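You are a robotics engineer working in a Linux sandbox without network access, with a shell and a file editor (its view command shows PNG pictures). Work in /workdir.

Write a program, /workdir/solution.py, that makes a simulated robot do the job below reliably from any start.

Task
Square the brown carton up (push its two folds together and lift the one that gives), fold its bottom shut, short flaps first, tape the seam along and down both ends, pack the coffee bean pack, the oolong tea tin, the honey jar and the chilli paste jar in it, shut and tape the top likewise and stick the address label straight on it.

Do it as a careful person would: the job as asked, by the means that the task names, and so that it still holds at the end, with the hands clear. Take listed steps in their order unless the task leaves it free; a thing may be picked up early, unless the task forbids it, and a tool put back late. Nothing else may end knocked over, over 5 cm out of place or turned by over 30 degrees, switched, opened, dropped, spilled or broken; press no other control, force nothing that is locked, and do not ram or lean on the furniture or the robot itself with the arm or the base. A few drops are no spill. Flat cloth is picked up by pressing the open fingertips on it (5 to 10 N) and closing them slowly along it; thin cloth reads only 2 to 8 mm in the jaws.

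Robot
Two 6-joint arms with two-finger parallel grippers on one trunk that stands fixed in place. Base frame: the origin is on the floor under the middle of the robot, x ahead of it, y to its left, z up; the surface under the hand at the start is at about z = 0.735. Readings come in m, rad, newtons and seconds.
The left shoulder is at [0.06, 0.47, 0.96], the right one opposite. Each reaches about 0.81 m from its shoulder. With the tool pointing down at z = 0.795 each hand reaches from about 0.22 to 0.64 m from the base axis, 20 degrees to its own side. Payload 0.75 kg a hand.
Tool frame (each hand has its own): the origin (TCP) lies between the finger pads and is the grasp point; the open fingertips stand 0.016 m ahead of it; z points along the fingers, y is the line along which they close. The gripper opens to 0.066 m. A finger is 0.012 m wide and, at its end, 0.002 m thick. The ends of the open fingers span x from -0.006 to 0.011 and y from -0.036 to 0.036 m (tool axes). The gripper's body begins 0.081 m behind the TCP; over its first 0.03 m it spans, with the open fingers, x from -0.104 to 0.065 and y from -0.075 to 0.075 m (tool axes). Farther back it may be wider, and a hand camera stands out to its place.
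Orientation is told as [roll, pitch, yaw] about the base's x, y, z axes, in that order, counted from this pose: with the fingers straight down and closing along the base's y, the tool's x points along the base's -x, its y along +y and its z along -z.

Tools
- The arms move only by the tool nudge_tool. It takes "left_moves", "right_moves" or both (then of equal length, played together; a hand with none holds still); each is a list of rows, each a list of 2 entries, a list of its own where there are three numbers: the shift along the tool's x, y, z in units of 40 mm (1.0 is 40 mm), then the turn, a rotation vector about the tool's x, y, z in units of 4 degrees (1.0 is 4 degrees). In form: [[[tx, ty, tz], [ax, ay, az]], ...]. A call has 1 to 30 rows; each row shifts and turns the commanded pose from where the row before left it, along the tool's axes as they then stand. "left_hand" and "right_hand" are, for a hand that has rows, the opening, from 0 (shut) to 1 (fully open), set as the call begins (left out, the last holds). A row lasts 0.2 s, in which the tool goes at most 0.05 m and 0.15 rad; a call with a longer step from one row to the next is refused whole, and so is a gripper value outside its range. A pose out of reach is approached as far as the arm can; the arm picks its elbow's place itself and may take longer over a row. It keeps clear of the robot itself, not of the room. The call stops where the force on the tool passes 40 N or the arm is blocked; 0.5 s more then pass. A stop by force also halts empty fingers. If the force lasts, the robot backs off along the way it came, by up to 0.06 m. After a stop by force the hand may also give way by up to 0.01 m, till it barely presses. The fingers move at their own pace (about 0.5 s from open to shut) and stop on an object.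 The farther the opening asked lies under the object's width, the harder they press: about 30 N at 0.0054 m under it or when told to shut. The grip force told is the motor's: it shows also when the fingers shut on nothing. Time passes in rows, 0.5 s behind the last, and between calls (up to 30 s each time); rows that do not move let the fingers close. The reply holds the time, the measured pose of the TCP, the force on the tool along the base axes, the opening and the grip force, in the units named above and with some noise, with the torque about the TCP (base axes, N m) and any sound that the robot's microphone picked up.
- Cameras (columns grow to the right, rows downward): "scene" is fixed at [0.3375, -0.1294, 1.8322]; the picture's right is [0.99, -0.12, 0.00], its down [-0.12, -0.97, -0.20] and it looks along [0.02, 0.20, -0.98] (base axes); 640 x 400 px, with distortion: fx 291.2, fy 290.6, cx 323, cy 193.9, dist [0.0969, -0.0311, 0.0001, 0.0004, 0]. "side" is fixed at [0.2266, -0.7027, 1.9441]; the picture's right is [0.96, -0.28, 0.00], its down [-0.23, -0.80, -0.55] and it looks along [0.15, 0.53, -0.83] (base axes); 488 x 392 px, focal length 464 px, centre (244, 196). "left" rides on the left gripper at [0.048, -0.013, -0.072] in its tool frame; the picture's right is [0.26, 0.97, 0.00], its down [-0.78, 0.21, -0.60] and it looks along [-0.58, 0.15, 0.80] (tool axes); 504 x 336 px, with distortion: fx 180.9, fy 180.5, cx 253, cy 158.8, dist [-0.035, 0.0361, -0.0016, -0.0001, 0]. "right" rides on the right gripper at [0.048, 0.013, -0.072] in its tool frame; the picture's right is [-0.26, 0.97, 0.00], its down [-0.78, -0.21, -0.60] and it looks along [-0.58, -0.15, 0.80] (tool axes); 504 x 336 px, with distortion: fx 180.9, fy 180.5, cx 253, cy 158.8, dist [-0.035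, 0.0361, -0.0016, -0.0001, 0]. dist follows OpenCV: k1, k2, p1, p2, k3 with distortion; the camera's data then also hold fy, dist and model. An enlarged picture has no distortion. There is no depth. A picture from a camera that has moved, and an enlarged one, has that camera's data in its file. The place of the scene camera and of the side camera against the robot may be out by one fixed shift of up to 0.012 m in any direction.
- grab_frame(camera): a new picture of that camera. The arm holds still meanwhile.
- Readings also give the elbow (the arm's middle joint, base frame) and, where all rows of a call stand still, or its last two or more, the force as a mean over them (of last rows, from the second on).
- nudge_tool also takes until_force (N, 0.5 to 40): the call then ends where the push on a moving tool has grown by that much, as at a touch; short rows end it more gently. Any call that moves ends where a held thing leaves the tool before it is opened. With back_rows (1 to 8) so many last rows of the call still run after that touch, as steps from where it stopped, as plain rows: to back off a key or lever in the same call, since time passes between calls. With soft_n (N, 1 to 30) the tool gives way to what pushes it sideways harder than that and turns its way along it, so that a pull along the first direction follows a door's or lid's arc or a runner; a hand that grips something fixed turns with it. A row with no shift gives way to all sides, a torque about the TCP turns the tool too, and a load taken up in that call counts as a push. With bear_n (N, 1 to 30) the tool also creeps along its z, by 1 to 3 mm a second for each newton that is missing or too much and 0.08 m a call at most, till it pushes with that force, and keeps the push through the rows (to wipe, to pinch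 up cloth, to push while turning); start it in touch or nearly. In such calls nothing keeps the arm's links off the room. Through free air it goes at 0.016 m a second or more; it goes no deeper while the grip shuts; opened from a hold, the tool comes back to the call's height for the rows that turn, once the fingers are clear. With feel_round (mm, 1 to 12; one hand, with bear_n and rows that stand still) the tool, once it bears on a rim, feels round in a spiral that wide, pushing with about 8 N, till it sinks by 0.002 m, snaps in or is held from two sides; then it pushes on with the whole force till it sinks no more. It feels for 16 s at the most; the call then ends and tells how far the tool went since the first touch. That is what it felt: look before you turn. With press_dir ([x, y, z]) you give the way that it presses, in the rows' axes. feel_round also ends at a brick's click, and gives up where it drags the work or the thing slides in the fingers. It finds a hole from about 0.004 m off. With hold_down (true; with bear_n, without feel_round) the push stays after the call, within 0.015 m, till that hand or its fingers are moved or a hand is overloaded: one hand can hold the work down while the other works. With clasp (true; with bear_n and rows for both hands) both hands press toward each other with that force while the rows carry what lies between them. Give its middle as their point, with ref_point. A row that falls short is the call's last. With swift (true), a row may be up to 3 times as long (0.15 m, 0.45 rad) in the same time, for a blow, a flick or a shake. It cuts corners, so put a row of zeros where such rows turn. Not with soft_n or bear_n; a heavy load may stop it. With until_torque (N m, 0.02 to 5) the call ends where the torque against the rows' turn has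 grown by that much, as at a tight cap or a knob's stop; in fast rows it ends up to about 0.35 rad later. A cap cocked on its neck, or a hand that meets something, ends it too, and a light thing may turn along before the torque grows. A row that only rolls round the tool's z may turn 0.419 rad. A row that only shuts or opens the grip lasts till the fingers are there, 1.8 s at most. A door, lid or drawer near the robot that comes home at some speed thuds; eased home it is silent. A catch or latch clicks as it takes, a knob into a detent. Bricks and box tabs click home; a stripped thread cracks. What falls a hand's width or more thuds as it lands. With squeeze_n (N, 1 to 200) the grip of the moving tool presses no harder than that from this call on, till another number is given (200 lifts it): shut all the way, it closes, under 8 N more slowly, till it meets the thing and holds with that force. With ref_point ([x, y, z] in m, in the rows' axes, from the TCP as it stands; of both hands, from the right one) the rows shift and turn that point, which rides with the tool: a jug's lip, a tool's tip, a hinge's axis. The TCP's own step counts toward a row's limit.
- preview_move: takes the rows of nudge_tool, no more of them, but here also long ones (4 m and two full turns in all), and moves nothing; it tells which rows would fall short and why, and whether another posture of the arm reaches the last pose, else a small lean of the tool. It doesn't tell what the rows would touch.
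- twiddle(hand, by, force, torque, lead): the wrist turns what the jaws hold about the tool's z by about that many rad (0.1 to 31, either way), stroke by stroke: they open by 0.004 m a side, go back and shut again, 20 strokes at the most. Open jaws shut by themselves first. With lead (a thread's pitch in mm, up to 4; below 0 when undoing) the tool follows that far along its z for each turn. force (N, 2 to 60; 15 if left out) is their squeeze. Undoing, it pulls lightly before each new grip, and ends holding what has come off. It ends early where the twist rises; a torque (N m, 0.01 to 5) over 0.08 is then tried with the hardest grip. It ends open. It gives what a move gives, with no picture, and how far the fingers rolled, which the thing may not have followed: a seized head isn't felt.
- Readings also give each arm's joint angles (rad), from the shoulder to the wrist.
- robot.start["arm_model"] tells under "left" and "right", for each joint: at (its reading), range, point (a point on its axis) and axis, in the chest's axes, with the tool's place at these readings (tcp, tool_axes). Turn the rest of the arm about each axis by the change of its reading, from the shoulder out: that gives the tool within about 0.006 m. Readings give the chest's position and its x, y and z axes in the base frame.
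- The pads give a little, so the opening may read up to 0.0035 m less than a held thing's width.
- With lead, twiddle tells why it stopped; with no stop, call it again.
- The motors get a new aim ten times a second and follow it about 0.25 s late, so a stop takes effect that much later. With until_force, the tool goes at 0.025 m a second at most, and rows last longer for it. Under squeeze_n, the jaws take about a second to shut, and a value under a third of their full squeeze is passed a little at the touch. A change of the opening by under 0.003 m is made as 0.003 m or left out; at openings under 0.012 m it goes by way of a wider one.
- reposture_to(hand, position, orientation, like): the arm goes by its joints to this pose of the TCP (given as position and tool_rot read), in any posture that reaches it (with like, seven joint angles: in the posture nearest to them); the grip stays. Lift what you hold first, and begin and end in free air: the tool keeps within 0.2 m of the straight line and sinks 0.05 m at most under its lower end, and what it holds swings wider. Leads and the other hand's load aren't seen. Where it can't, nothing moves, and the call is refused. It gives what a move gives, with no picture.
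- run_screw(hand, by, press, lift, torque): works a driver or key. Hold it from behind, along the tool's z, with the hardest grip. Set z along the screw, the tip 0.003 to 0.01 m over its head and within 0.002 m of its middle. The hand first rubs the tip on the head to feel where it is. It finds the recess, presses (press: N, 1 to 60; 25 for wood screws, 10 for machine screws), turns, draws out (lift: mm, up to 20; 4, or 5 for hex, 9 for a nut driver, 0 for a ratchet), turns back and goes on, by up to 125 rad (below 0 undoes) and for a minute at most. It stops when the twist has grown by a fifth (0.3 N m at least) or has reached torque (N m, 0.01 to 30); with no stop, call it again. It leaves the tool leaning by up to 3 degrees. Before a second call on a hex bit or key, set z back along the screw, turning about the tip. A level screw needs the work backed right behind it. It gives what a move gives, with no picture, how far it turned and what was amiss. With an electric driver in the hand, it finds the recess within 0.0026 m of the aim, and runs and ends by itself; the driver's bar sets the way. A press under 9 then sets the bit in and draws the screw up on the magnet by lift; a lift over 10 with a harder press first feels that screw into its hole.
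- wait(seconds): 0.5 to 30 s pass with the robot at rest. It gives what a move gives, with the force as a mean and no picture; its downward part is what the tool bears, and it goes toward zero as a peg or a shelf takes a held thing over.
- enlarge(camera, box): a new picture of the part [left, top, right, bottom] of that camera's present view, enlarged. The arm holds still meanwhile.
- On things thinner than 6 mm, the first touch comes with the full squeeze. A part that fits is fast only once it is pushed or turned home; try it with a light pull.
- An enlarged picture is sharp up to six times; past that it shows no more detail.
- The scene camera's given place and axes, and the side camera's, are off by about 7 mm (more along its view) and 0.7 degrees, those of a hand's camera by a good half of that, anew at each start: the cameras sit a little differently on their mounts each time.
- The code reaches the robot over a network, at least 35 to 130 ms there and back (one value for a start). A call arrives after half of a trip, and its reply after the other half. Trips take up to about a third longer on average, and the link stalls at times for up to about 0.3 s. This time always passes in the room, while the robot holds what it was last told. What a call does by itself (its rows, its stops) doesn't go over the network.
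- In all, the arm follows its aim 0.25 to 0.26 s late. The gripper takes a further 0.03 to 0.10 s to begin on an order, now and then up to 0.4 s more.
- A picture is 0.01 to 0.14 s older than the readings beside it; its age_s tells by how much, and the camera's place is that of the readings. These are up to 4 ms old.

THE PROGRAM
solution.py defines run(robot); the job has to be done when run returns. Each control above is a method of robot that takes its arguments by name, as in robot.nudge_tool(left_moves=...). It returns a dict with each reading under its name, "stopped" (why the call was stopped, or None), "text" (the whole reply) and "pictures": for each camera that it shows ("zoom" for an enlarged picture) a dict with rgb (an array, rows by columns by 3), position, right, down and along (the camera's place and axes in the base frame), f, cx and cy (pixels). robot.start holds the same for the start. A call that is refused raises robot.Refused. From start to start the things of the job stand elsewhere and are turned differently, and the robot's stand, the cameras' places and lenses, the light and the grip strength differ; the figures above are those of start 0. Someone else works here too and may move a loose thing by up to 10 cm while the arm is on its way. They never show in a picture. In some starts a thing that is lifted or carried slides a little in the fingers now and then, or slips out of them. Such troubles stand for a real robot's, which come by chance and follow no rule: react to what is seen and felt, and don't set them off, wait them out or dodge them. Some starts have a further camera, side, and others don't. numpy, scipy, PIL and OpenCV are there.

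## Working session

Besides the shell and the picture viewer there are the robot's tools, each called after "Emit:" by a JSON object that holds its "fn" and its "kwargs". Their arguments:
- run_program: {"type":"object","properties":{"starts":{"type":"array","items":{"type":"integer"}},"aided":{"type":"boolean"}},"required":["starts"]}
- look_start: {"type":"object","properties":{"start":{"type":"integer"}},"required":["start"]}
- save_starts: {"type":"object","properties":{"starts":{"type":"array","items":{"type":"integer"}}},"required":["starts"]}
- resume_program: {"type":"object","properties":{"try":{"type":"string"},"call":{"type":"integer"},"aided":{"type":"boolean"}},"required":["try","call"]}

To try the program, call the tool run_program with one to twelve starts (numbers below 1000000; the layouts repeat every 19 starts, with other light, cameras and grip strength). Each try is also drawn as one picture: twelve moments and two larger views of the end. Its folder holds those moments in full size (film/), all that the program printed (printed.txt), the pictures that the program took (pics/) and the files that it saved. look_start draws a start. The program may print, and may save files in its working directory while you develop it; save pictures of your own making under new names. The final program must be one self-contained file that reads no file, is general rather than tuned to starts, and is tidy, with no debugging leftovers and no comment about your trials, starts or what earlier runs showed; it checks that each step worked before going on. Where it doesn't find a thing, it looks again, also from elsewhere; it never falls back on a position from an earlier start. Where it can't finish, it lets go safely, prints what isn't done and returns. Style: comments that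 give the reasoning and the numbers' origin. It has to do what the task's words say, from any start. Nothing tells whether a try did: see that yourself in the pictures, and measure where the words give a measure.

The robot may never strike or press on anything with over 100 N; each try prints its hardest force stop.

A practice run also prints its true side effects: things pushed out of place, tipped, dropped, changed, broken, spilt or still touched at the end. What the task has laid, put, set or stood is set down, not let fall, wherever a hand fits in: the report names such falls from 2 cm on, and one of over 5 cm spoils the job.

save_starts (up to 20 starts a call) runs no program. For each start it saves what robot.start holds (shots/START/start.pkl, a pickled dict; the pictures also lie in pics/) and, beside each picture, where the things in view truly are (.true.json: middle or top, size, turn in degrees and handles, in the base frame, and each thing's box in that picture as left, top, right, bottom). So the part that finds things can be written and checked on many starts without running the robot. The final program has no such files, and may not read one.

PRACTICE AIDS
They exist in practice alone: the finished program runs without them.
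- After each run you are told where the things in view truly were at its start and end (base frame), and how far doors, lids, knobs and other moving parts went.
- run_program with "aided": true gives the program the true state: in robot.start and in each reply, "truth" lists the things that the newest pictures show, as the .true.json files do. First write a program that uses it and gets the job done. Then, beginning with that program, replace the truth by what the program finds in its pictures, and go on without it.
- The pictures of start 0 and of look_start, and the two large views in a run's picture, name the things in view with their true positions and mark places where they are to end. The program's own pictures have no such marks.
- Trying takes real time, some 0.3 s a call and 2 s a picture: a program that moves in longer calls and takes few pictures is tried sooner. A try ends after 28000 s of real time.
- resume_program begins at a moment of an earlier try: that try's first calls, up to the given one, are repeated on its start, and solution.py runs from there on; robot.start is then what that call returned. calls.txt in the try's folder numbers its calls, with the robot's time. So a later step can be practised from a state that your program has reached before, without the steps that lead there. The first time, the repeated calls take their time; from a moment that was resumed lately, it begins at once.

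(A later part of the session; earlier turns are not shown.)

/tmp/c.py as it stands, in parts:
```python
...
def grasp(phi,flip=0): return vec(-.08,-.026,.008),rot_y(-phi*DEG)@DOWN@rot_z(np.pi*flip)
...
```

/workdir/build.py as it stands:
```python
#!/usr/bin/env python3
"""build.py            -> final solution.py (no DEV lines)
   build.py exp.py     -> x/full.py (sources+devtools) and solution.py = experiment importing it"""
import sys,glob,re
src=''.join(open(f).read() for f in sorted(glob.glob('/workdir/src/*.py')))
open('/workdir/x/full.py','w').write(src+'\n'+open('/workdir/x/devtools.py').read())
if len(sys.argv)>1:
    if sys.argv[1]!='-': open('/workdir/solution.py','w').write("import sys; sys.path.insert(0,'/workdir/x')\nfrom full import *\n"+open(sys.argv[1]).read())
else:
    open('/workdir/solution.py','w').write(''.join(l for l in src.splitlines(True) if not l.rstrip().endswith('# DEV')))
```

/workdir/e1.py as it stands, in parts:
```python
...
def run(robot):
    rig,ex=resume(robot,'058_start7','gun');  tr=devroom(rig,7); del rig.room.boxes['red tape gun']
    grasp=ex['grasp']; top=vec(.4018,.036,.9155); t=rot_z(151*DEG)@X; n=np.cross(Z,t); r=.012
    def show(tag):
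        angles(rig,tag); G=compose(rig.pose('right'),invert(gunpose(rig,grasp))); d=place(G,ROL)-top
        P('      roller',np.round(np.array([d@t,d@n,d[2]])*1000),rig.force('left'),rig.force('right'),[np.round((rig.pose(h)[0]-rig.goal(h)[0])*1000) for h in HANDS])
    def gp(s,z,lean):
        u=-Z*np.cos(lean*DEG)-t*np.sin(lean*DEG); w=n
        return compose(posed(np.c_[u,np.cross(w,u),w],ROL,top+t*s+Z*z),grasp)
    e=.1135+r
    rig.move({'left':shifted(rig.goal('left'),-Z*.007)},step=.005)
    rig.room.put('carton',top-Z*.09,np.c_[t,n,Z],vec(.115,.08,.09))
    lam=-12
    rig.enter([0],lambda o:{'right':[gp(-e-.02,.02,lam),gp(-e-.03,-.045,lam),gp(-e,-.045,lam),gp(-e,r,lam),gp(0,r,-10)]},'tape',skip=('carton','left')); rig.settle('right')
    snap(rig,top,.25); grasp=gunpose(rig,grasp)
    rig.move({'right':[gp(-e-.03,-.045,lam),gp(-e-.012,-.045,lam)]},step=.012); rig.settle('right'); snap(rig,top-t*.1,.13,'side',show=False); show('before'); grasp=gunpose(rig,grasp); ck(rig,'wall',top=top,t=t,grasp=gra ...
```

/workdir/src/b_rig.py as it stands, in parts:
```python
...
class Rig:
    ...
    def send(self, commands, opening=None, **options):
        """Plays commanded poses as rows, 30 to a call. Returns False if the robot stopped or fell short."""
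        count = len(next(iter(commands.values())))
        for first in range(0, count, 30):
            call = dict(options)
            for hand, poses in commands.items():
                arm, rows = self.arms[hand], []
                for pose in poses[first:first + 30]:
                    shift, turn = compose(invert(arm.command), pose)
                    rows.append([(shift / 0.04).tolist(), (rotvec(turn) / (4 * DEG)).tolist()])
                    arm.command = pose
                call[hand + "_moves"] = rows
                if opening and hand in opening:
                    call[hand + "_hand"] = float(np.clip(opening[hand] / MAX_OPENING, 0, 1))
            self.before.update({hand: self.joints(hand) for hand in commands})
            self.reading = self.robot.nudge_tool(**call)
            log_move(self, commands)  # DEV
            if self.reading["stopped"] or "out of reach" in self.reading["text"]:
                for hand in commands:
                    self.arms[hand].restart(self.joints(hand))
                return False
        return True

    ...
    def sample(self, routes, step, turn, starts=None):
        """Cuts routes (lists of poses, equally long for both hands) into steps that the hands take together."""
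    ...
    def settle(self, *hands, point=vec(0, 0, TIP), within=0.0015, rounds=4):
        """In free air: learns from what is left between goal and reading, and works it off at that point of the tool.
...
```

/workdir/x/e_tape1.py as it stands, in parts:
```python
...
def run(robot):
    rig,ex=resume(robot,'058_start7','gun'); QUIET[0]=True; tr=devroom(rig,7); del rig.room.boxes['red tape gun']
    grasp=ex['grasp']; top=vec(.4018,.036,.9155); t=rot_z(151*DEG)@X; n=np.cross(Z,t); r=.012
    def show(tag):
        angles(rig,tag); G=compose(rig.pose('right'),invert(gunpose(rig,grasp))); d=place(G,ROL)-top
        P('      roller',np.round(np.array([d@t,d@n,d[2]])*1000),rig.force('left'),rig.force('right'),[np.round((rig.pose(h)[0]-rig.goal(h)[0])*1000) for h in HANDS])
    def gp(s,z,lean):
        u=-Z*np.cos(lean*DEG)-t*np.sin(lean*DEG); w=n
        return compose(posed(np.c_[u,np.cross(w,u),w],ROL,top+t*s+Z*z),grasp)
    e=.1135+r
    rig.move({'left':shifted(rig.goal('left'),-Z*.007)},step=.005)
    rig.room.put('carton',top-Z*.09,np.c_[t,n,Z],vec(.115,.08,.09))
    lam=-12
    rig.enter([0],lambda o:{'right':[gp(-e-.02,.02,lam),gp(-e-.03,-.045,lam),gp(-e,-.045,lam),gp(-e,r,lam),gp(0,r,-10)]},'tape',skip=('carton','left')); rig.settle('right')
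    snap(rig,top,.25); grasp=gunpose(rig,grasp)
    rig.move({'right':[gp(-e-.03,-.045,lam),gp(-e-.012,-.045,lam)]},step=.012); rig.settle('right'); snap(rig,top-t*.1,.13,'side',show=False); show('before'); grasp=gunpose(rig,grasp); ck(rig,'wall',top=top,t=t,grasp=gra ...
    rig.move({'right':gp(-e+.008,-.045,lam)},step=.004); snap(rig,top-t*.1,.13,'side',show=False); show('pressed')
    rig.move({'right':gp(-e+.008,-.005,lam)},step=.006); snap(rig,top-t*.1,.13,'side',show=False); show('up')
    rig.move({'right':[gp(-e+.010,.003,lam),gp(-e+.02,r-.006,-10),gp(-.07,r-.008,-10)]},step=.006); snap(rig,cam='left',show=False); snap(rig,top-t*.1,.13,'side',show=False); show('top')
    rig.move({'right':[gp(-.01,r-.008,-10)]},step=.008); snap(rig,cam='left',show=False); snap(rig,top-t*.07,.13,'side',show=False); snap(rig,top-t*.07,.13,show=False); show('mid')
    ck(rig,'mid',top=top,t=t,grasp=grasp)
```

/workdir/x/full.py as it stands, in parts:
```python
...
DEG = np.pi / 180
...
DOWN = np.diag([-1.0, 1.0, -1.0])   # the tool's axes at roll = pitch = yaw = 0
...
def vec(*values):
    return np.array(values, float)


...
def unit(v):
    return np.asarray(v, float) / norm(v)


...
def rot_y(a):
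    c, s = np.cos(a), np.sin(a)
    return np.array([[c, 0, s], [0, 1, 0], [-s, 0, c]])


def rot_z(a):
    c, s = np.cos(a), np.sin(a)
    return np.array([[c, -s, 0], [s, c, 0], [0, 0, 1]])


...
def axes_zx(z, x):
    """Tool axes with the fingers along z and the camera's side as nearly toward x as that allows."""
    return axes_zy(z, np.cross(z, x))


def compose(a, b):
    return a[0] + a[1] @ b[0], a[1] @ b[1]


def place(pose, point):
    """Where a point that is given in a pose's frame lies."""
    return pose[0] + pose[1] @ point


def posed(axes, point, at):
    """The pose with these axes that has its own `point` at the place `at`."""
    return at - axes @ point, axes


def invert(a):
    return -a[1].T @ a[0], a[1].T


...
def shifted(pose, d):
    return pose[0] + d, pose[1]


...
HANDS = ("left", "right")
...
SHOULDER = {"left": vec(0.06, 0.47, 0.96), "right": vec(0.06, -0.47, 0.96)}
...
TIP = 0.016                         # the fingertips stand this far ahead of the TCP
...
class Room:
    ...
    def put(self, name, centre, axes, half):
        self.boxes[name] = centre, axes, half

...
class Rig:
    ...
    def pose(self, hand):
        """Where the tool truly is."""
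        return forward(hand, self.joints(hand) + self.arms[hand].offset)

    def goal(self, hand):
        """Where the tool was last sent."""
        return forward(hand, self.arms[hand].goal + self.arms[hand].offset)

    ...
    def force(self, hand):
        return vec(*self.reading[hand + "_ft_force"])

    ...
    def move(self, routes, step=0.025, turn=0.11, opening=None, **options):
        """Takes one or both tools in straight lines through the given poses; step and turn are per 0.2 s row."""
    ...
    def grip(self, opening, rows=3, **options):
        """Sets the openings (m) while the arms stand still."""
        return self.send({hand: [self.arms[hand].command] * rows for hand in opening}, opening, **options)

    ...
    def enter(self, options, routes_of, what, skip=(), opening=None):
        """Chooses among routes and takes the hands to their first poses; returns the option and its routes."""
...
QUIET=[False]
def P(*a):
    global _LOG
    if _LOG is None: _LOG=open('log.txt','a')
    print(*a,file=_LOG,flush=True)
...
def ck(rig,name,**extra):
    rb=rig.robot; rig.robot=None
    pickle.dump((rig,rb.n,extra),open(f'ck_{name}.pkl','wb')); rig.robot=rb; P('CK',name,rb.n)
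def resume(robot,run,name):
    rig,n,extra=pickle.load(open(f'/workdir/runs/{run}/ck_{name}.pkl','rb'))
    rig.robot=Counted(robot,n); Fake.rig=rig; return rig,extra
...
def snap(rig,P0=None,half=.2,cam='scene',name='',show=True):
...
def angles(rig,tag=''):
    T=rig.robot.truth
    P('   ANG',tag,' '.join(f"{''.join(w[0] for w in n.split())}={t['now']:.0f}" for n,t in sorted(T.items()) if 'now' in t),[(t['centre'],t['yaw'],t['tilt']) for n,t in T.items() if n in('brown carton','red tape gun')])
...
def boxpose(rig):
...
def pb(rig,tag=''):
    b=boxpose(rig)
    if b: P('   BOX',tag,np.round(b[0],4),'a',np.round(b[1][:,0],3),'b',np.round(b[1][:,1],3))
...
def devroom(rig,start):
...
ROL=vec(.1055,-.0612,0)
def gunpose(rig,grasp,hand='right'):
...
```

```bash
cd /workdir && C=170 ./L 2 600
```

```text
/workdir/runs/062_start7
#166 t=238.3 l [0.339 0.069 0.918] e[ 3 -3 12] r[-1.1 -0.8 -0.3] F[-2.9  1.5 11.8] w0.0651 0.1 q[ 1.11  0.22  1.91 -0.79  0.55 -1.92]
      cmd-read [-0.08 -2.53 -1.47  0.05  0.67  0.26] goal-read [ 0.16 -0.37 -0.67  0.01  0.44  0.16] trim [-0.06 -0.29 -0.22] [-1. -1. -1.  1.  1. -1.]
   CHOICE tape 0.84 0
#167 t=243.2 r [ 0.59  -0.075  1.11 ] e[  1  -1 -12] r[-0.9  0.6 -0.2] F[-7.8 -3.7 -5.5] w0.0218 28.2 q[0.5  0.7  0.64 0.53 1.16 2.64]
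      cmd-read [ 0.1  -0.31 -2.32  0.07  0.32  0.8 ] goal-read [-0.02 -0.09 -1.52  0.47  0.63  0.31] trim [-0.06 -0.29 -0.22] [ 1.  1. -1. -1. -1.  1.]
#168 t=244.2 r [ 0.59  -0.075  1.11 ] e[ 1  0 -7] r[-0.6  0.6 -0.4] F[ 1.4  0.8 -5.1] w0.0218 27.4 q[0.5  0.7  0.62 0.53 1.17 2.65]
      cmd-read [-0.04 -3.08 -2.69  0.66  0.95  0.34] goal-read [-0.07 -0.23 -0.46  0.61  0.13 -0.44] trim [-0.06 -0.38 -1.64] [ 0.5 -1.  -1.   1.   1.   1. ]
#169 t=245.1 r [ 0.59  -0.075  1.11 ] e[0 1 0] r[-0.   0.1  0.2] F[ 1.3  1.2 -5.4] w0.0218 27.1 q[0.5  0.71 0.59 0.54 1.19 2.65]
      cmd-read [-0.21 -3.67 -1.24  0.62  0.17 -0.08] goal-read [ 0.02 -0.68  1.25 -0.   -0.74 -0.22] trim [-0.06 -0.51 -1.9 ] [-1. -1. -1.  1.  1. -1.]
   ANG s00_ bbf=89 bw=92 fbf=87 ftf=6 lbf=90 ltf=-0 lw=88 rbf=90 [([0.3628, -0.0303, 0.861], -28.4, 90), ([0.5983, -0.0758, 1.059], 144.6, 91)]
   GUN phi 38.9 at [-0.083  -0.026   0.0031] wobble [ 4.2 -3.9] res [-1.  1.  1. -1.  1. -0.] tilt 91
#171 t=247.4 r [ 0.585 -0.069  1.048] e[  3   1 -20] r[-0.9  1.4  0.2] F[12.1  5.8 -2.1] w0.0218 27.9 q[0.5  0.74 0.81 0.66 1.09 2.4 ]
      cmd-read [ 0.14 -5.36 -0.54  0.74 -0.3   0.12] goal-read [ 0.02 -2.01  0.54  0.11 -0.31  0.11] trim [-0.06 -0.84 -1.27] [ 1. -1.  1.  1. -1. -1.]
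#172 t=248.5 r [ 0.585 -0.069  1.048] e[  2   1 -21] r[-0.8  1.8 -0.3] F[13.8  6.4 -2.8] w0.0218 28.0 q[0.5  0.73 0.82 0.66 1.08 2.41]
      cmd-read [ 0.02 -6.31 -0.65  0.81 -0.15  0.07] goal-read [-0.03 -1.81  0.01  0.1   0.08 -0.43] trim [-0.04 -1.97 -0.87] [ 0.5 -1.   1.   1.  -1.   1. ]
#173 t=249.5 r [ 0.585 -0.069  1.048] e[  2   1 -21] r[-1.   1.7  0.1] F[13.2  6.5 -5.6] w0.0218 27.9 q[0.5  0.73 0.82 0.66 1.09 2.4 ]
      cmd-read [-0.03 -7.2  -0.76  0.91  0.14 -0.25] goal-read [-0.03 -1.88  0.1   0.15 -0.2  -0.13] trim [-0.04 -2.79 -0.86] [ 0.2 -1.   0.5  1.   1.  -1. ]
#174 t=250.6 r [ 0.585 -0.069  1.048] e[  1   1 -22] r[-1.2  1.6  0.2] F[ 2.   1.8 -2.2] w0.0218 28.0 q[0.5  0.73 0.82 0.65 1.09 2.4 ]
   !! ['stops so far: 1', 'stopped in row 2 (right hand): the arm was blocked; the commanded pose is now the measured one']
      cmd-read [-0.03 -7.83 -0.82  1.02 -0.43  0.02] goal-read [-0.01 -1.77 -0.16  0.18 -0.16  0.21] trim [-0.04 -3.53 -0.86] [ 0.1 -1.   1.   1.  -1.  -1. ]
   ANG before bbf=88 bw=92 fbf=85 ftf=6 lbf=90 ltf=-0 lw=88 rbf=90 [([0.3628, -0.0303, 0.861], -28.4, 90), ([0.5932, -0.0689, 0.975], 160.6, 88)]
   GUN phi 38.8 at [-0.0832 -0.026   0.0048] wobble [ 0.9 -0.3] res [-0.  0.  1. -0.  0. -1.] tilt 88
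      roller [-137.    3.  -67.] [-2.   2.4  6. ] [ 2.   1.8 -2.2] [array([ 3., -3., 12.]), array([0., 0., 0.])]
   GUN phi 38.8 at [-0.0832 -0.026   0.0048] wobble [ 0.9 -0.3] res [-0.  0.  1. -0.  0. -1.] tilt 88
CK wall 175
```

```bash
cd /workdir
python3 - <<'EOF'
s=open('src/b_rig.py').read()
old="""        count = len(next(iter(commands.values())))
        for first"""
new="""        commands = self.sample(commands, 0.048, 0.145, {hand: self.arms[hand].command for hand in commands})
        count = len(next(iter(commands.values())))
        for first"""
assert old in s
s=s.replace(old,new)
open('src/b_rig.py','w').write(s)
s=open('x/e_tape1.py').read()
s=s.replace("lam=-12","lam=3").replace("gp(-e-.03,-.045,lam)","gp(-e-.015,-.045,lam)").replace("gp(-e-.02,.02,lam)","gp(-e-.015,.03,lam)").replace("gp(-e-.012,-.045,lam)","gp(-e-.01,-.045,lam)")
s=s.replace("gp(-e+.02,r-.006,-10)","gp(-e+.02,r-.006,0)").replace("gp(-.07,r-.008,-10)","gp(-.07,r-.008,-3)").replace("gp(-.01,r-.008,-10)","gp(-.01,r-.008,-8)").replace("gp(0,r,-10)","gp(0,r,-8)")
s=s.replace("rig.settle('right')","rig.settle('right',rounds=1)")
open('e1.py','w').write(s)
EOF
./build.py e1.py && ./dry 7 && grep CHOICE /tmp/dry/log.txt
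```

```text
dry ok, rows 56
   CHOICE tape 0.81 0
```

Emit:
{"fn": "resume_program", "kwargs": {"try": "058_start7", "call": 165, "aided": true}}

```text
start 7: the program ran to its end; ended at 256 s after 18 calls; force stops 0; side effects: pc carton back bottom is still touched; pc carton front bottom is still touched; pc gun is still touched; picture: runs/063_start7/film.png
truly, at the start (base frame, m): brown carton middle [0.361, 0.13, 0.737], turned -91.0 degrees; coffee bean pack middle [0.369, 0.528, 0.779], turned -28.0 degrees; brown carton inside top [0.316, 0.131, 0.813], turned -91.0 degrees; oolong tea tin middle [0.449, 0.486, 0.776], turned -28.0 degrees; honey jar middle [0.327, 0.449, 0.771], turned -28.0 degrees; chilli paste jar middle [0.406, 0.406, 0.765], turned -28.0 degrees; address label middle [0.394, -0.356, 0.81], turned -90.0 degrees; label feeder middle [0.42, -0.356, 0.772], turned -90.0 degrees; red tape gun middle [0.419, -0.195, 0.764], turned 4.0 degrees; flat produce tray middle [0.388, 0.467, 0.742], turned -28.0 degrees; brown carton left bottom flap middle [0.276, 0.166, 0.743], turned to 0.0 degrees (shut 90.0, open 0.0); brown carton left wall middle [0.361, 0.165, 0.743], turned to 2.0 degrees (shut 90.0, open 0.0); brown carton front bottom flap middle [0.272, 0.131, 0.737], turned to 0.0 degrees (shut 90.0, open 0.0)
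truly, at the end (base frame, m): brown carton middle [0.346, -0.033, 0.861], turned -31.0 degrees; coffee bean pack middle [0.369, 0.528, 0.779], turned -28.0 degrees; brown carton inside top [0.385, 0.033, 0.906], turned -31.0 degrees; oolong tea tin middle [0.449, 0.486, 0.776], turned -28.0 degrees; honey jar middle [0.327, 0.449, 0.771], turned -28.0 degrees; chilli paste jar middle [0.406, 0.406, 0.765], turned -28.0 degrees; address label middle [0.394, -0.356, 0.81], turned -90.0 degrees; brown carton left bottom flap middle [0.324, 0.068, 0.908], turned to 89.7 degrees (shut 90.0, open 0.0); brown carton front bottom flap middle [0.365, 0.0, 0.913], turned to 88.6 degrees (shut 90.0, open 0.0); red tape gun middle [0.498, -0.036, 1.046], turned -59.0 degrees; brown carton left wall middle [0.292, 0.089, 0.861], turned to 87.5 degrees (shut 90.0, open 0.0); brown carton back bottom flap middle [0.41, 0.063, 0.912], turned to 90.0 degrees (shut 90.0, open 0.0); brown carton back wall middle [0.43, 0.096, 0.861], turned to 92.5 degrees (shut 90.0, open 0.0); brown carton right bottom flap middle [0.452, -0.005, 0.908], turned to 89.7 degrees (shut 90.0, open 0.0); brown carton left top flap middle [0.292, 0.089, 0.776], turned to -0.1 degrees (shut 90.0, open 0.0); brown carton front top flap middle [0.348, -0.029, 0.773], turned to 5.8 degrees (shut 90.0, open 0.0)
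truly, parts that move: brown carton left bottom flap turns from 90 (shut) to 0 (open) degrees: 0 at the start, 0 to 89.7 on the way, 89.7 at the end; brown carton left wall turns from 90 (shut) to 0 (open) degrees: 2 at the start, 2 to 87.6 on the way, 87.5 at the end; brown carton front bottom flap turns from 90 (shut) to 0 (open) degrees: 0 at the start, 0 to 88.6 on the way, 88.6 at the end; brown carton back bottom flap turns from 90 (shut) to 0 (open) degrees: 82.4 at the start, 82.4 to 90 on the way, 90 at the end; brown carton back wall turns from 90 (shut) to 0 (open) degrees: 92.4 at the start, 92.4 to 92.5 on the way, 92.5 at the end; brown carton right bottom flap turns from 90 (shut) to 0 (open) degrees: 89.5 at the start, 89.5 to 89.7 on the way, 89.7 at the end; brown carton left top flap turns from 90 (shut) to 0 (open) degrees: -0.1 at the start, -0.1 to -0.1 on the way, -0.1 at the end; brown carton front top flap turns from 90 (shut) to 0 (open) degrees: 5.5 at the start, 5.5 to 5.8 on the way, 5.8 at the end
```

```bash
cd /workdir && ./L 3 460
```

```text
/workdir/runs/063_start7
   CHOICE tape 0.81 0
   ANG s00_ bbf=89 bw=92 fbf=87 ftf=6 lbf=90 ltf=-0 lw=88 rbf=90 [([0.3628, -0.0303, 0.861], -28.4, 90), ([0.5661, -0.0542, 1.084], 1.6, 92)]
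   GUN phi 39.5 at [-0.0814 -0.026   0.0054] wobble [ 5.6 -5.1] res [-1.  1.  1. -1.  1. -1.] tilt 92
   ANG before bbf=89 bw=92 fbf=87 ftf=6 lbf=90 ltf=-0 lw=88 rbf=90 [([0.3628, -0.0303, 0.861], -28.4, 90), ([0.561, -0.0512, 1.008], -54.4, 88)]
   GUN phi 40.0 at [-0.081  -0.026   0.0061] wobble [ 0.8 -0.9] res [-0.  0.  0. -0.  0. -0.] tilt 88
      roller [-136.   -2.  -51.] [-1.5 -0.3 10.9] [ 1.4  0.4 -3.7] [array([ 3., -3., 11.]), array([ 2., -0., -6.])]
   GUN phi 40.0 at [-0.081  -0.026   0.0061] wobble [ 0.8 -0.9] res [-0.  0.  0. -0.  0. -0.] tilt 88
CK wall 172
   ANG pressed bbf=89 bw=92 fbf=87 ftf=6 lbf=90 ltf=-0 lw=88 rbf=90 [([0.3628, -0.0303, 0.861], -28.4, 90), ([0.548, -0.0484, 0.999], -66.4, 87)]
   GUN phi 39.9 at [-0.0819 -0.026   0.006 ] wobble [ 1.6 -0.3] res [-0.  0.  1. -0. -0. -1.] tilt 87
      roller [-127.    5.  -61.] [-0.7 -0.6 12.3] [ 5.1  1.4 -3.4] [array([ 3., -3., 11.]), array([  4.,  -4., -14.])]
   ANG up bbf=89 bw=92 fbf=88 ftf=6 lbf=90 ltf=-0 lw=88 rbf=90 [([0.3628, -0.0303, 0.861], -28.4, 90), ([0.547, -0.0484, 1.037], -68.4, 87)]
   GUN phi 39.3 at [-0.0821 -0.026   0.0051] wobble [0.1 1.1] res [-0.  0.  1.  0. -0. -1.] tilt 87
      roller [-127.   10.  -22.] [ 0.  -0.6 10.9] [-3.7 -4.8 -6. ] [array([ 3., -3., 11.]), array([  4.,  -3., -15.])]
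   ANG top bbf=90 bw=92 fbf=88 ftf=6 lbf=90 ltf=-0 lw=88 rbf=90 [([0.3628, -0.0303, 0.861], -28.4, 90), ([0.535, -0.0435, 1.045], -48.4, 86)]
   GUN phi 37.9 at [-0.0827 -0.026   0.0054] wobble [3.6 8.1] res [-0.  0.  1.  1. -0. -1.] tilt 86
      roller [-125.   13.  -17.] [-2.1  0.7 10.8] [10.5  2.6 -1.9] [array([ 3., -3., 10.]), array([ 14., -11., -14.])]
   ANG mid bbf=90 bw=92 fbf=89 ftf=6 lbf=90 ltf=-0 lw=88 rbf=90 [([0.3568, -0.0314, 0.861], -30.4, 90), ([0.5088, -0.0328, 1.046], -58.4, 75)]
   GUN phi 28.2 at [-0.0832 -0.026   0.0072] wobble [ 8.1 19.8] res [-0.  0.  0.  1. -0. -0.] tilt 75
      roller [-122.   35.  -17.] [-5.2  2.5 12.3] [12.9  0.8 -2.2] [array([ 1., -4., 10.]), array([ 21., -16., -12.])]
CK mid 183
```

View /workdir/v/m.png

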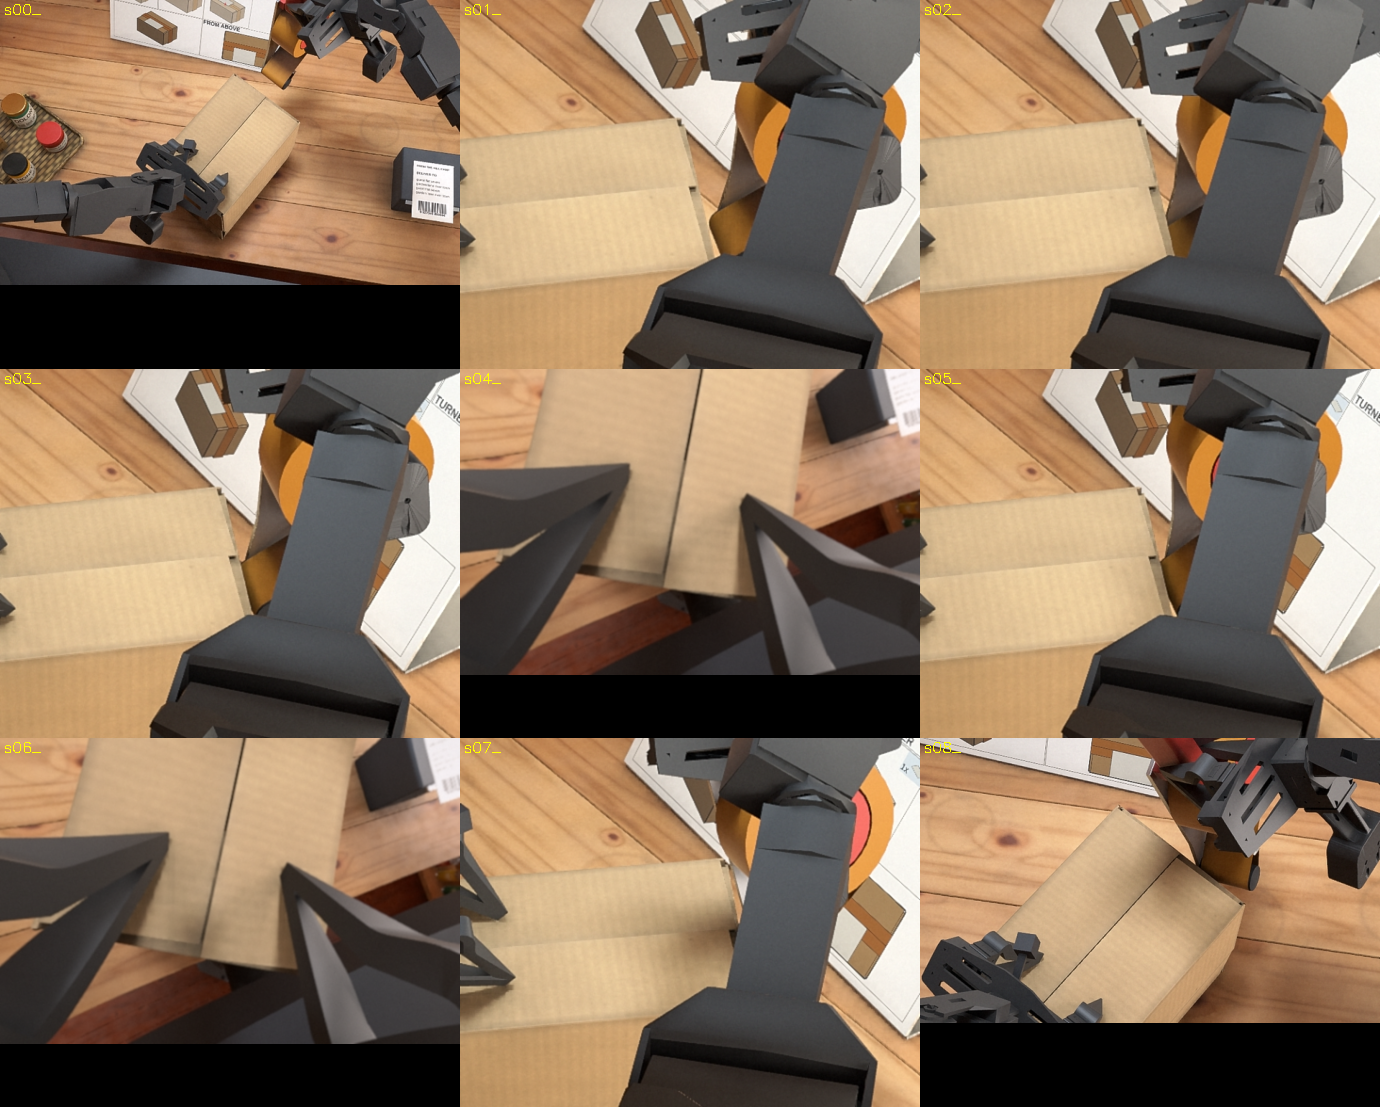

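```bash
cd /workdir && cat > e1.py <<'EOF'
import full
DRY=bool(os.environ.get('DRY'))
def run(robot):
    rig,ex=resume(robot,'058_start7','shut'); QUIET[0]=True; tr=devroom(rig,7); r=.012; e=.1135+r
    g=tr['red tape gun']; Rg=rot_z(g['yaw']*DEG); G=(vec(*g['centre'])-Rg@vec(-.036,-.0095,0),Rg)
    grasp=(vec(-.073,-.026,.004),rot_z(np.pi)@DOWN); K=compose(G,grasp)
    rig.room.put('carton',vec(.4018,.036,.83),rot_z(151*DEG),vec(.115,.08,.09))
    rig.enter([0],lambda o:{'right':[shifted(K,Z*.08),K]},'gun',skip=('red tape gun',),opening=.045); rig.settle('right')
    rig.move({'right':K},step=.012); rig.settle('right'); rig.grip({'right':0},rows=5); gunpose(rig,grasp)
    rig.move({'right':shifted(K,Z*.2)},step=.015); snap(rig,G[0]+Z*.15,.25,'side'); grasp=gunpose(rig,grasp); snap(rig,cam='right',show=False)
    if DRY: grasp=(grasp[0],rot_y(-50*DEG)@grasp[1]); P(grasp)
    del rig.room.boxes['red tape gun']
    rig.move({'left':shifted(rig.goal('left'),vec(-.04,-.06,-.005))},step=.008); snap(rig,vec(.36,-.02,.9),.25); pb(rig)
    B=(vec(.362,-.024,.861),rot_z(-29*DEG)) if DRY else boxpose(rig); t=unit(-B[1][:,0]*vec(1,1,0)); n=np.cross(Z,t); top=B[0]*vec(1,1,0)+Z*.9155
    rig.room.put('carton',top-Z*.09,np.c_[t,n,Z],vec(.115,.08,.09))
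    def show(tag):
        angles(rig,tag); G=compose(rig.pose('right'),invert(gunpose(rig,grasp))); d=place(G,ROL)-top
        P('      roller',np.round(np.array([d@t,d@n,d[2]])*1000),rig.force('left'),rig.force('right'),[np.round((rig.pose(h)[0]-rig.goal(h)[0])*1000) for h in HANDS])
    def gp(s,z,lean):
        u=-Z*np.cos(lean*DEG)-t*np.sin(lean*DEG); w=n
        return compose(posed(np.c_[u,np.cross(w,u),w],ROL,top+t*s+Z*z),grasp)
    rig.enter([0],lambda o:{'right':[gp(-.1,.05,0),gp(-.1,r,0),gp(0,r,0)]},'tape',skip=('carton','left')); rig.settle('right',rounds=2)
    snap(rig,top,.25); grasp=gunpose(rig,grasp)
    rig.move({'right':gp(-.1,r+.012,0)},step=.012); rig.settle('right',rounds=2); snap(rig,top-t*.07,.13,show=False); show('before'); grasp=gunpose(rig,grasp); ck(rig,'over',top=top,t=t,grasp=grasp,G=G)
    rig.move({'right':gp(-.1,r-.01,0)},step=.005); snap(rig,top-t*.07,.13,show=False); show('pressed')
    rig.move({'right':gp(-.05,r-.01,0)},step=.006); snap(rig,top-t*.07,.13,show=False); show('rolled')
    rig.move({'right':gp(0,r-.01,0)},step=.006); snap(rig,top-t*.07,.13,show=False); show('mid'); snap(rig,top-t*.07,.13,'side',show=False)
    ck(rig,'mid',top=top,t=t,grasp=grasp,G=G)
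    rig.move({'right':gp(-.02,.08,0)},step=.008); snap(rig,top-t*.07,.13,show=False); show('lifted')
EOF
./build.py e1.py && ./dry 7 && grep -E -A3 "CHOICE" /tmp/dry/log.txt | cut -c1-150 | head -30
```

```text
dry ok, rows 112
   CHOICE gun 1.0 0
   ANG s00_ fbf=0 lbf=0 lw=2 [([0.3701, 0.1318, 0.737], -90.4, 0), ([0.4315, -0.1926, 0.764], 4.6, 0)]
(array([-0.073, -0.026,  0.004]), array([[ 0.6428, -0.    ,  0.766 ],
       [-0.    , -1.    ,  0.    ],
--
   CHOICE tape 1.0 0
   ANG s03_ fbf=0 lbf=0 lw=2 [([0.3701, 0.1318, 0.737], -90.4, 0), ([0.4315, -0.1926, 0.764], 4.6, 0)]
   ANG before fbf=0 lbf=0 lw=2 [([0.3701, 0.1318, 0.737], -90.4, 0), ([0.4315, -0.1926, 0.764], 4.6, 0)]
      roller [-100.   -0.   24.] [-0.1  0.7  0. ] [ 0.6  0.3 -1. ] [array([0., 0., 0.]), array([0., 0., 0.])]
```

Emit:
{"fn": "resume_program", "kwargs": {"try": "058_start7", "call": 155, "aided": true}}

```text
start 7: the program ran to its end; ended at 262 s after 29 calls; force stops 0; side effects: pc gun is still touched; pc carton front bottom is still touched; picture: runs/064_start7/film.png
truly, at the start (base frame, m): brown carton middle [0.361, 0.13, 0.737], turned -91.0 degrees; coffee bean pack middle [0.369, 0.528, 0.779], turned -28.0 degrees; brown carton inside top [0.316, 0.131, 0.813], turned -91.0 degrees; oolong tea tin middle [0.449, 0.486, 0.776], turned -28.0 degrees; honey jar middle [0.327, 0.449, 0.771], turned -28.0 degrees; chilli paste jar middle [0.406, 0.406, 0.765], turned -28.0 degrees; address label middle [0.394, -0.356, 0.81], turned -90.0 degrees; label feeder middle [0.42, -0.356, 0.772], turned -90.0 degrees; red tape gun middle [0.419, -0.195, 0.764], turned 4.0 degrees; flat produce tray middle [0.388, 0.467, 0.742], turned -28.0 degrees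; brown carton left bottom flap middle [0.276, 0.166, 0.743], turned to 0.0 degrees (shut 90.0, open 0.0); brown carton left wall middle [0.361, 0.165, 0.743], turned to 2.0 degrees (shut 90.0, open 0.0); brown carton front bottom flap middle [0.272, 0.131, 0.737], turned to 0.0 degrees (shut 90.0, open 0.0)
truly, at the end (base frame, m): brown carton middle [0.275, -0.015, 0.861], turned -29.0 degrees; coffee bean pack middle [0.369, 0.528, 0.779], turned -28.0 degrees; brown carton inside top [0.312, 0.052, 0.906], turned -29.0 degrees; oolong tea tin middle [0.449, 0.486, 0.776], turned -28.0 degrees; honey jar middle [0.327, 0.449, 0.771], turned -28.0 degrees; chilli paste jar middle [0.406, 0.406, 0.765], turned -28.0 degrees; address label middle [0.394, -0.356, 0.81], turned -90.0 degrees; brown carton front bottom flap middle [0.288, 0.01, 0.937], turned to 48.4 degrees (shut 90.0, open 0.0); red tape gun middle [0.442, -0.022, 1.113], turned 96.0 degrees; brown carton right bottom flap middle [0.376, 0.017, 0.91], turned to 87.0 degrees (shut 90.0, open 0.0); brown carton left bottom flap middle [0.247, 0.088, 0.91], turned to 86.6 degrees (shut 90.0, open 0.0); brown carton back bottom flap middle [0.337, 0.1, 0.943], turned to 36.0 degrees (shut 90.0, open 0.0); brown carton right wall middle [0.41, -0.001, 0.861], turned to 90.1 degrees (shut 90.0, open 0.0); brown carton left wall middle [0.213, 0.106, 0.861], turned to 90.2 degrees (shut 90.0, open 0.0); brown carton back wall middle [0.348, 0.12, 0.861], turned to 89.8 degrees (shut 90.0, open 0.0); brown carton front top flap middle [0.277, -0.012, 0.773], turned to 6.2 degrees (shut 90.0, open 0.0)
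truly, parts that move: brown carton left bottom flap turns from 90 (shut) to 0 (open) degrees: 0 at the start, 0 to 95.9 on the way, 86.6 at the end; brown carton left wall turns from 90 (shut) to 0 (open) degrees: 2 at the start, 2 to 90.2 on the way, 90.2 at the end; brown carton front bottom flap turns from 90 (shut) to 0 (open) degrees: 0 at the start, 0 to 90.3 on the way, 48.4 at the end; brown carton back bottom flap turns from 90 (shut) to 0 (open) degrees: 35.2 at the start, 35.1 to 90.3 on the way, 36 at the end; brown carton right bottom flap turns from 90 (shut) to 0 (open) degrees: 85.3 at the start, 85.3 to 90 on the way, 87 at the end; brown carton back wall turns from 90 (shut) to 0 (open) degrees: 90.1 at the start, 89.8 to 92.6 on the way, 89.8 at the end; brown carton left top flap turns from 90 (shut) to 0 (open) degrees: -0 at the start, -0.1 to 0.7 on the way, 0.7 at the end; brown carton front top flap turns from 90 (shut) to 0 (open) degrees: 1 at the start, 0.8 to 18.7 on the way, 6.2 at the end
```

```bash
cd /workdir && ./L 4 380
```

```text
/workdir/runs/064_start7
   CHOICE gun 1.0 0
   GUN phi 0.2 at [-0.0698 -0.026   0.0043] wobble [-0.1  0.2] res [-1. -0.  0.  1.  0.  0.] tilt 0
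   ANG s00_ bbf=83 bw=92 fbf=80 ftf=6 lbf=89 ltf=-0 lw=88 rbf=90 [([0.3628, -0.0303, 0.861], -28.4, 90), ([0.4275, -0.1926, 0.944], 5.6, 20)]
   GUN phi 19.5 at [-0.074  -0.026   0.0025] wobble [1.6 1.7] res [-1.  1.  0.  1.  1. -0.] tilt 20
   ANG s02_ bbf=49 bw=92 fbf=48 ftf=10 lbf=95 ltf=1 lw=88 rbf=88 [([0.35, -0.0484, 0.86], -29.4, 88), ([0.4285, -0.1926, 0.946], 5.6, 20)]
   BOX  [0.389  0.0169 0.8631] a [ 0.866 -0.499  0.001] b [ 0.017  0.027 -0.999]
   CHOICE tape 0.46 0
   ANG s03_ bbf=44 bw=92 fbf=46 ftf=9 lbf=96 ltf=1 lw=88 rbf=88 [([0.3449, -0.0425, 0.865], -27.4, 90), ([0.5211, -0.0587, 1.101], 103.6, 91)]
   GUN phi 21.0 at [-0.075  -0.026   0.0011] wobble [-1.4 -1.7] res [-1.  1.  1. -1.  1. -1.] tilt 91
   ANG before bbf=44 bw=91 fbf=45 ftf=7 lbf=94 ltf=1 lw=89 rbf=87 [([0.342, -0.0435, 0.861], -28.4, 90), ([0.5221, -0.0586, 1.075], -158.4, 90)]
   GUN phi 21.5 at [-0.0756 -0.026   0.0011] wobble [-1.1 -0.1] res [-1.  1.  1. -0.  0. -1.] tilt 90
      roller [-101.   -2.   19.] [-0.5  2.5  2.8] [ 3.9  2.5 -3.1] [array([-1., -2., -0.]), array([ 1.,  1., -4.])]
   GUN phi 21.5 at [-0.0756 -0.026   0.0011] wobble [-1.1 -0.1] res [-1.  1.  1. -0.  0. -1.] tilt 90
CK over 175
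   ANG pressed bbf=44 bw=90 fbf=45 ftf=7 lbf=94 ltf=1 lw=90 rbf=86 [([0.342, -0.0435, 0.861], -28.4, 90), ([0.5272, -0.0656, 1.051], -82.4, 89)]
   GUN phi 21.1 at [-0.0764 -0.026   0.0012] wobble [-1.4 -0.8] res [-1.  1.  1. -1.  0. -1.] tilt 89
      roller [-111.    4.   -6.] [-0.8  2.2  1.8] [ 2.1 -0.6 -2.4] [array([-1., -2., -1.]), array([ 5., -4., -7.])]
   ANG rolled bbf=44 bw=90 fbf=46 ftf=7 lbf=94 ltf=1 lw=90 rbf=86 [([0.3299, -0.0377, 0.861], -28.4, 90), ([0.494, -0.0449, 1.05], -37.4, 88)]
   GUN phi 21.3 at [-0.0763 -0.026   0.0017] wobble [-2.5  7.5] res [-0.  0.  1.  0. -0. -0.] tilt 88
      roller [-98.   4. -14.] [-3.5  2.8  3.1] [ 9.   1.4 -3.8] [array([-3., -3., -1.]), array([ 10.,  -7., -12.])]
   ANG mid bbf=44 bw=90 fbf=49 ftf=6 lbf=87 lw=90 rbf=87 rw=90 [([0.2866, -0.0101, 0.862], -23.4, 89), ([0.4477, -0.0184, 1.045], -35.4, 88)]
   GUN phi 21.9 at [-0.0805 -0.026   0.0003] wobble [-2.5  6.4] res [ 0. -0.  1.  1. -1. -1.] tilt 88
      roller [-40.   3. -17.] [-1.   3.2  1.9] [ 6.1  2.3 -4.2] [array([-4., -3., -1.]), array([  9.,  -5., -11.])]
CK mid 182
   ANG lifted bbf=36 bw=90 fbf=48 ftf=6 lbf=87 lw=90 rbf=87 rw=90 [([0.2856, -0.0141, 0.861], -28.4, 90), ([0.4527, -0.0194, 1.113], 96.6, 92)]
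   GUN phi 24.9 at [-0.0831 -0.026  -0.0018] wobble [1.7 0.3] res [-1.  1.  1. -1.  1. -1.] tilt 92
      roller [-18.  -3.  58.] [-1.6  0.2  1.1] [-3.1 -4.  -6.4] [array([-3., -2., -2.]), array([  2.,   1., -15.])]
```

View /workdir/v/m.png

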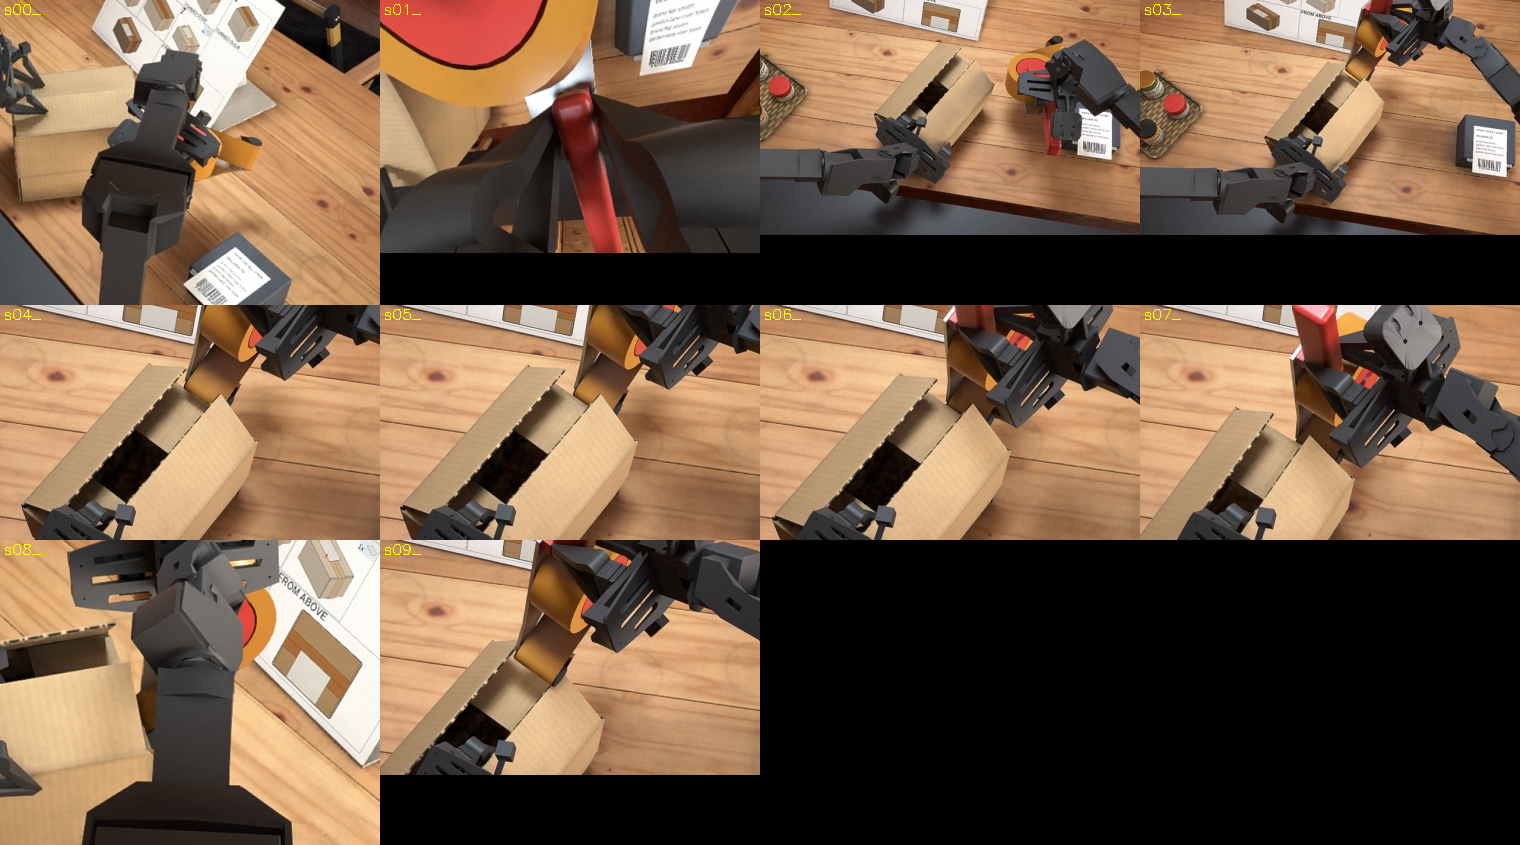

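```bash
cd /workdir
cat > e1.py <<'EOF'
import full
DRY=bool(os.environ.get('DRY'))
def run(robot):
    rig,ex=resume(robot,'057_start7','shut'); QUIET[0]=True; tr=devroom(rig,7); W=.066; T=vec(0,0,TIP); r=.012
    def box(c,a):
        B=(c,rot_z(a*DEG)) if DRY else boxpose(rig); t=unit(-B[1][:,0]*vec(1,1,0)); rig.room.put('carton',B[0],np.c_[t,np.cross(Z,t),Z],vec(.115,.08,.125))
        return B[0]+Z*.051,t,np.cross(Z,t)
    rig.move({'left':shifted(rig.goal('left'),Z*.09-rig.goal('left')[1][:,2]*.02)},step=.012); snap(rig,vec(.42,.07,.9),.2,show=False)
    L,t,n=box(vec(.416,.076,.861),-31)
    def push(s,a,el=50):
        m=n*s; at=L+m*.0768+(Z*np.cos(a*DEG)-m*np.sin(a*DEG))*.052+(m*np.cos(a*DEG)+Z*np.sin(a*DEG))*.003
        return posed(axes_zx(-m*np.cos(el*DEG)-Z*np.sin(el*DEG),-Z),T,at)
    S={'left':-1,'right':1}
    rig.enter([0],lambda o:{h:[shifted(push(s,30),Z*.05+n*s*.03)]+[push(s,a) for a in (30,50,70,92)] for h,s in S.items()},'push',skip=('carton',),opening=0); rig.settle(*HANDS)
    rig.move({h:push(s,28) for h,s in S.items()},step=.012); rig.settle(*HANDS)
    rig.move({h:[push(s,a) for a in range(36,101,8)] for h,s in S.items()},step=.008)
    rig.move({h:[push(s,a) for a in (92,84,76)] for h,s in S.items()},step=.008)
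    d=(vec(.362,.0,0)-L)*vec(1,1,0)
    rig.move({h:shifted(rig.goal(h),d) for h in S},step=.008); angles(rig,'dragged'); pb(rig); L=L+d
    rig.move({h:[push(s,a) for a in range(70,35,-8)] for h,s in S.items()},step=.008); rig.move({h:shifted(rig.goal(h),Z*.04+n*s*.07) for h,s in S.items()}); snap(rig,L,.2); pb(rig)
    L,t,n=box(vec(.362,.0,.861),-31); top=L*vec(1,1,0)+Z*.9155
    H=posed(axes_zx(-t*np.cos(55*DEG)-Z*np.sin(55*DEG),Z),T,top+t*.06)
    rig.enter([0],lambda o:{'left':[shifted(H,Z*.075),H]},'hold',skip=('carton',),opening=W); rig.settle('left')
    rig.move({'left':shifted(H,-Z*.010)},step=.008); snap(rig,L,.2,'side'); pb(rig); ck(rig,'shut',top=top,t=t)
    if not DRY and min(rig.robot.truth[k+' bottom flap']['now'] for k in ('front','back'))<75: return
    L,t,n=box(vec(.362,.0,.861),-31); top=L*vec(1,1,0)+Z*.9155
    rig.room.put('carton',top-Z*.09,np.c_[t,n,Z],vec(.115,.08,.09))
    g=tr['red tape gun']; Rg=rot_z(g['yaw']*DEG); G=(vec(*g['centre'])-Rg@vec(-.036,-.0095,0),Rg)
    grasp=(vec(-.073,-.026,.004),rot_z(np.pi)@DOWN); K=compose(G,grasp)
    rig.enter([0],lambda o:{'right':[shifted(K,Z*.08),K]},'gun',skip=('red tape gun',),opening=.045); rig.settle('right')
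    rig.move({'right':K},step=.012); rig.settle('right'); rig.grip({'right':0},rows=5); gunpose(rig,grasp)
    rig.move({'right':[shifted(K,Z*.03-Y*.02),shifted(K,Z*.2-Y*.03)]},step=.015); snap(rig,G[0]+Z*.15,.25,'side',show=False); grasp=gunpose(rig,grasp)
    if DRY: grasp=(grasp[0],rot_y(-20*DEG)@grasp[1])
    del rig.room.boxes['red tape gun']; ck(rig,'gun',top=top,t=t,grasp=grasp,G=G)
    def show(tag):
        angles(rig,tag); G=compose(rig.pose('right'),invert(gunpose(rig,grasp))); d=place(G,ROL)-top
        P('      roller',np.round(np.array([d@t,d@n,d[2]])*1000),rig.force('left'),rig.force('right'),[np.round((rig.pose(h)[0]-rig.goal(h)[0])*1000) for h in HANDS])
    def gp(s,z,lean):
        u=-Z*np.cos(lean*DEG)-t*np.sin(lean*DEG); w=n
        return compose(posed(np.c_[u,np.cross(w,u),w],ROL,top+t*s+Z*z),grasp)
    rig.enter([0],lambda o:{'right':[gp(-.1,.05,0),gp(-.1,r,0),gp(0,r,0)]},'tape',skip=('carton','left')); rig.settle('right',rounds=2)
    snap(rig,top,.25,show=False); grasp=gunpose(rig,grasp)
    rig.move({'right':gp(-.098,r+.015,0)},step=.012); rig.settle('right',rounds=2); show('before'); grasp=gunpose(rig,grasp); ck(rig,'over',top=top,t=t,grasp=grasp,G=G)
    rig.move({'right':gp(-.098,r-.008,0)},step=.005); snap(rig,top-t*.07,.13,show=False); show('pressed')
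    rig.move({'right':gp(-.05,r-.008,0)},step=.006); snap(rig,top-t*.07,.13,show=False); show('rolled')
    rig.move({'right':gp(0,r-.008,0)},step=.006); snap(rig,top-t*.07,.13,show=False); show('mid'); snap(rig,top-t*.07,.13,'side',show=False)
    ck(rig,'mid',top=top,t=t,grasp=grasp,G=G)
    rig.move({'right':gp(-.02,.08,0)},step=.008); snap(rig,top-t*.07,.13,show=False); show('lifted')
EOF
./build.py e1.py && ./dry 7 && grep -E "CHOICE" /tmp/dry/log.txt | cut -c1-150 | head -30
```

```text
dry ok, rows 142
   CHOICE push 1.0 0
   CHOICE hold 1.0 0
   CHOICE gun 0.96 0
   CHOICE tape 0.4 0
```

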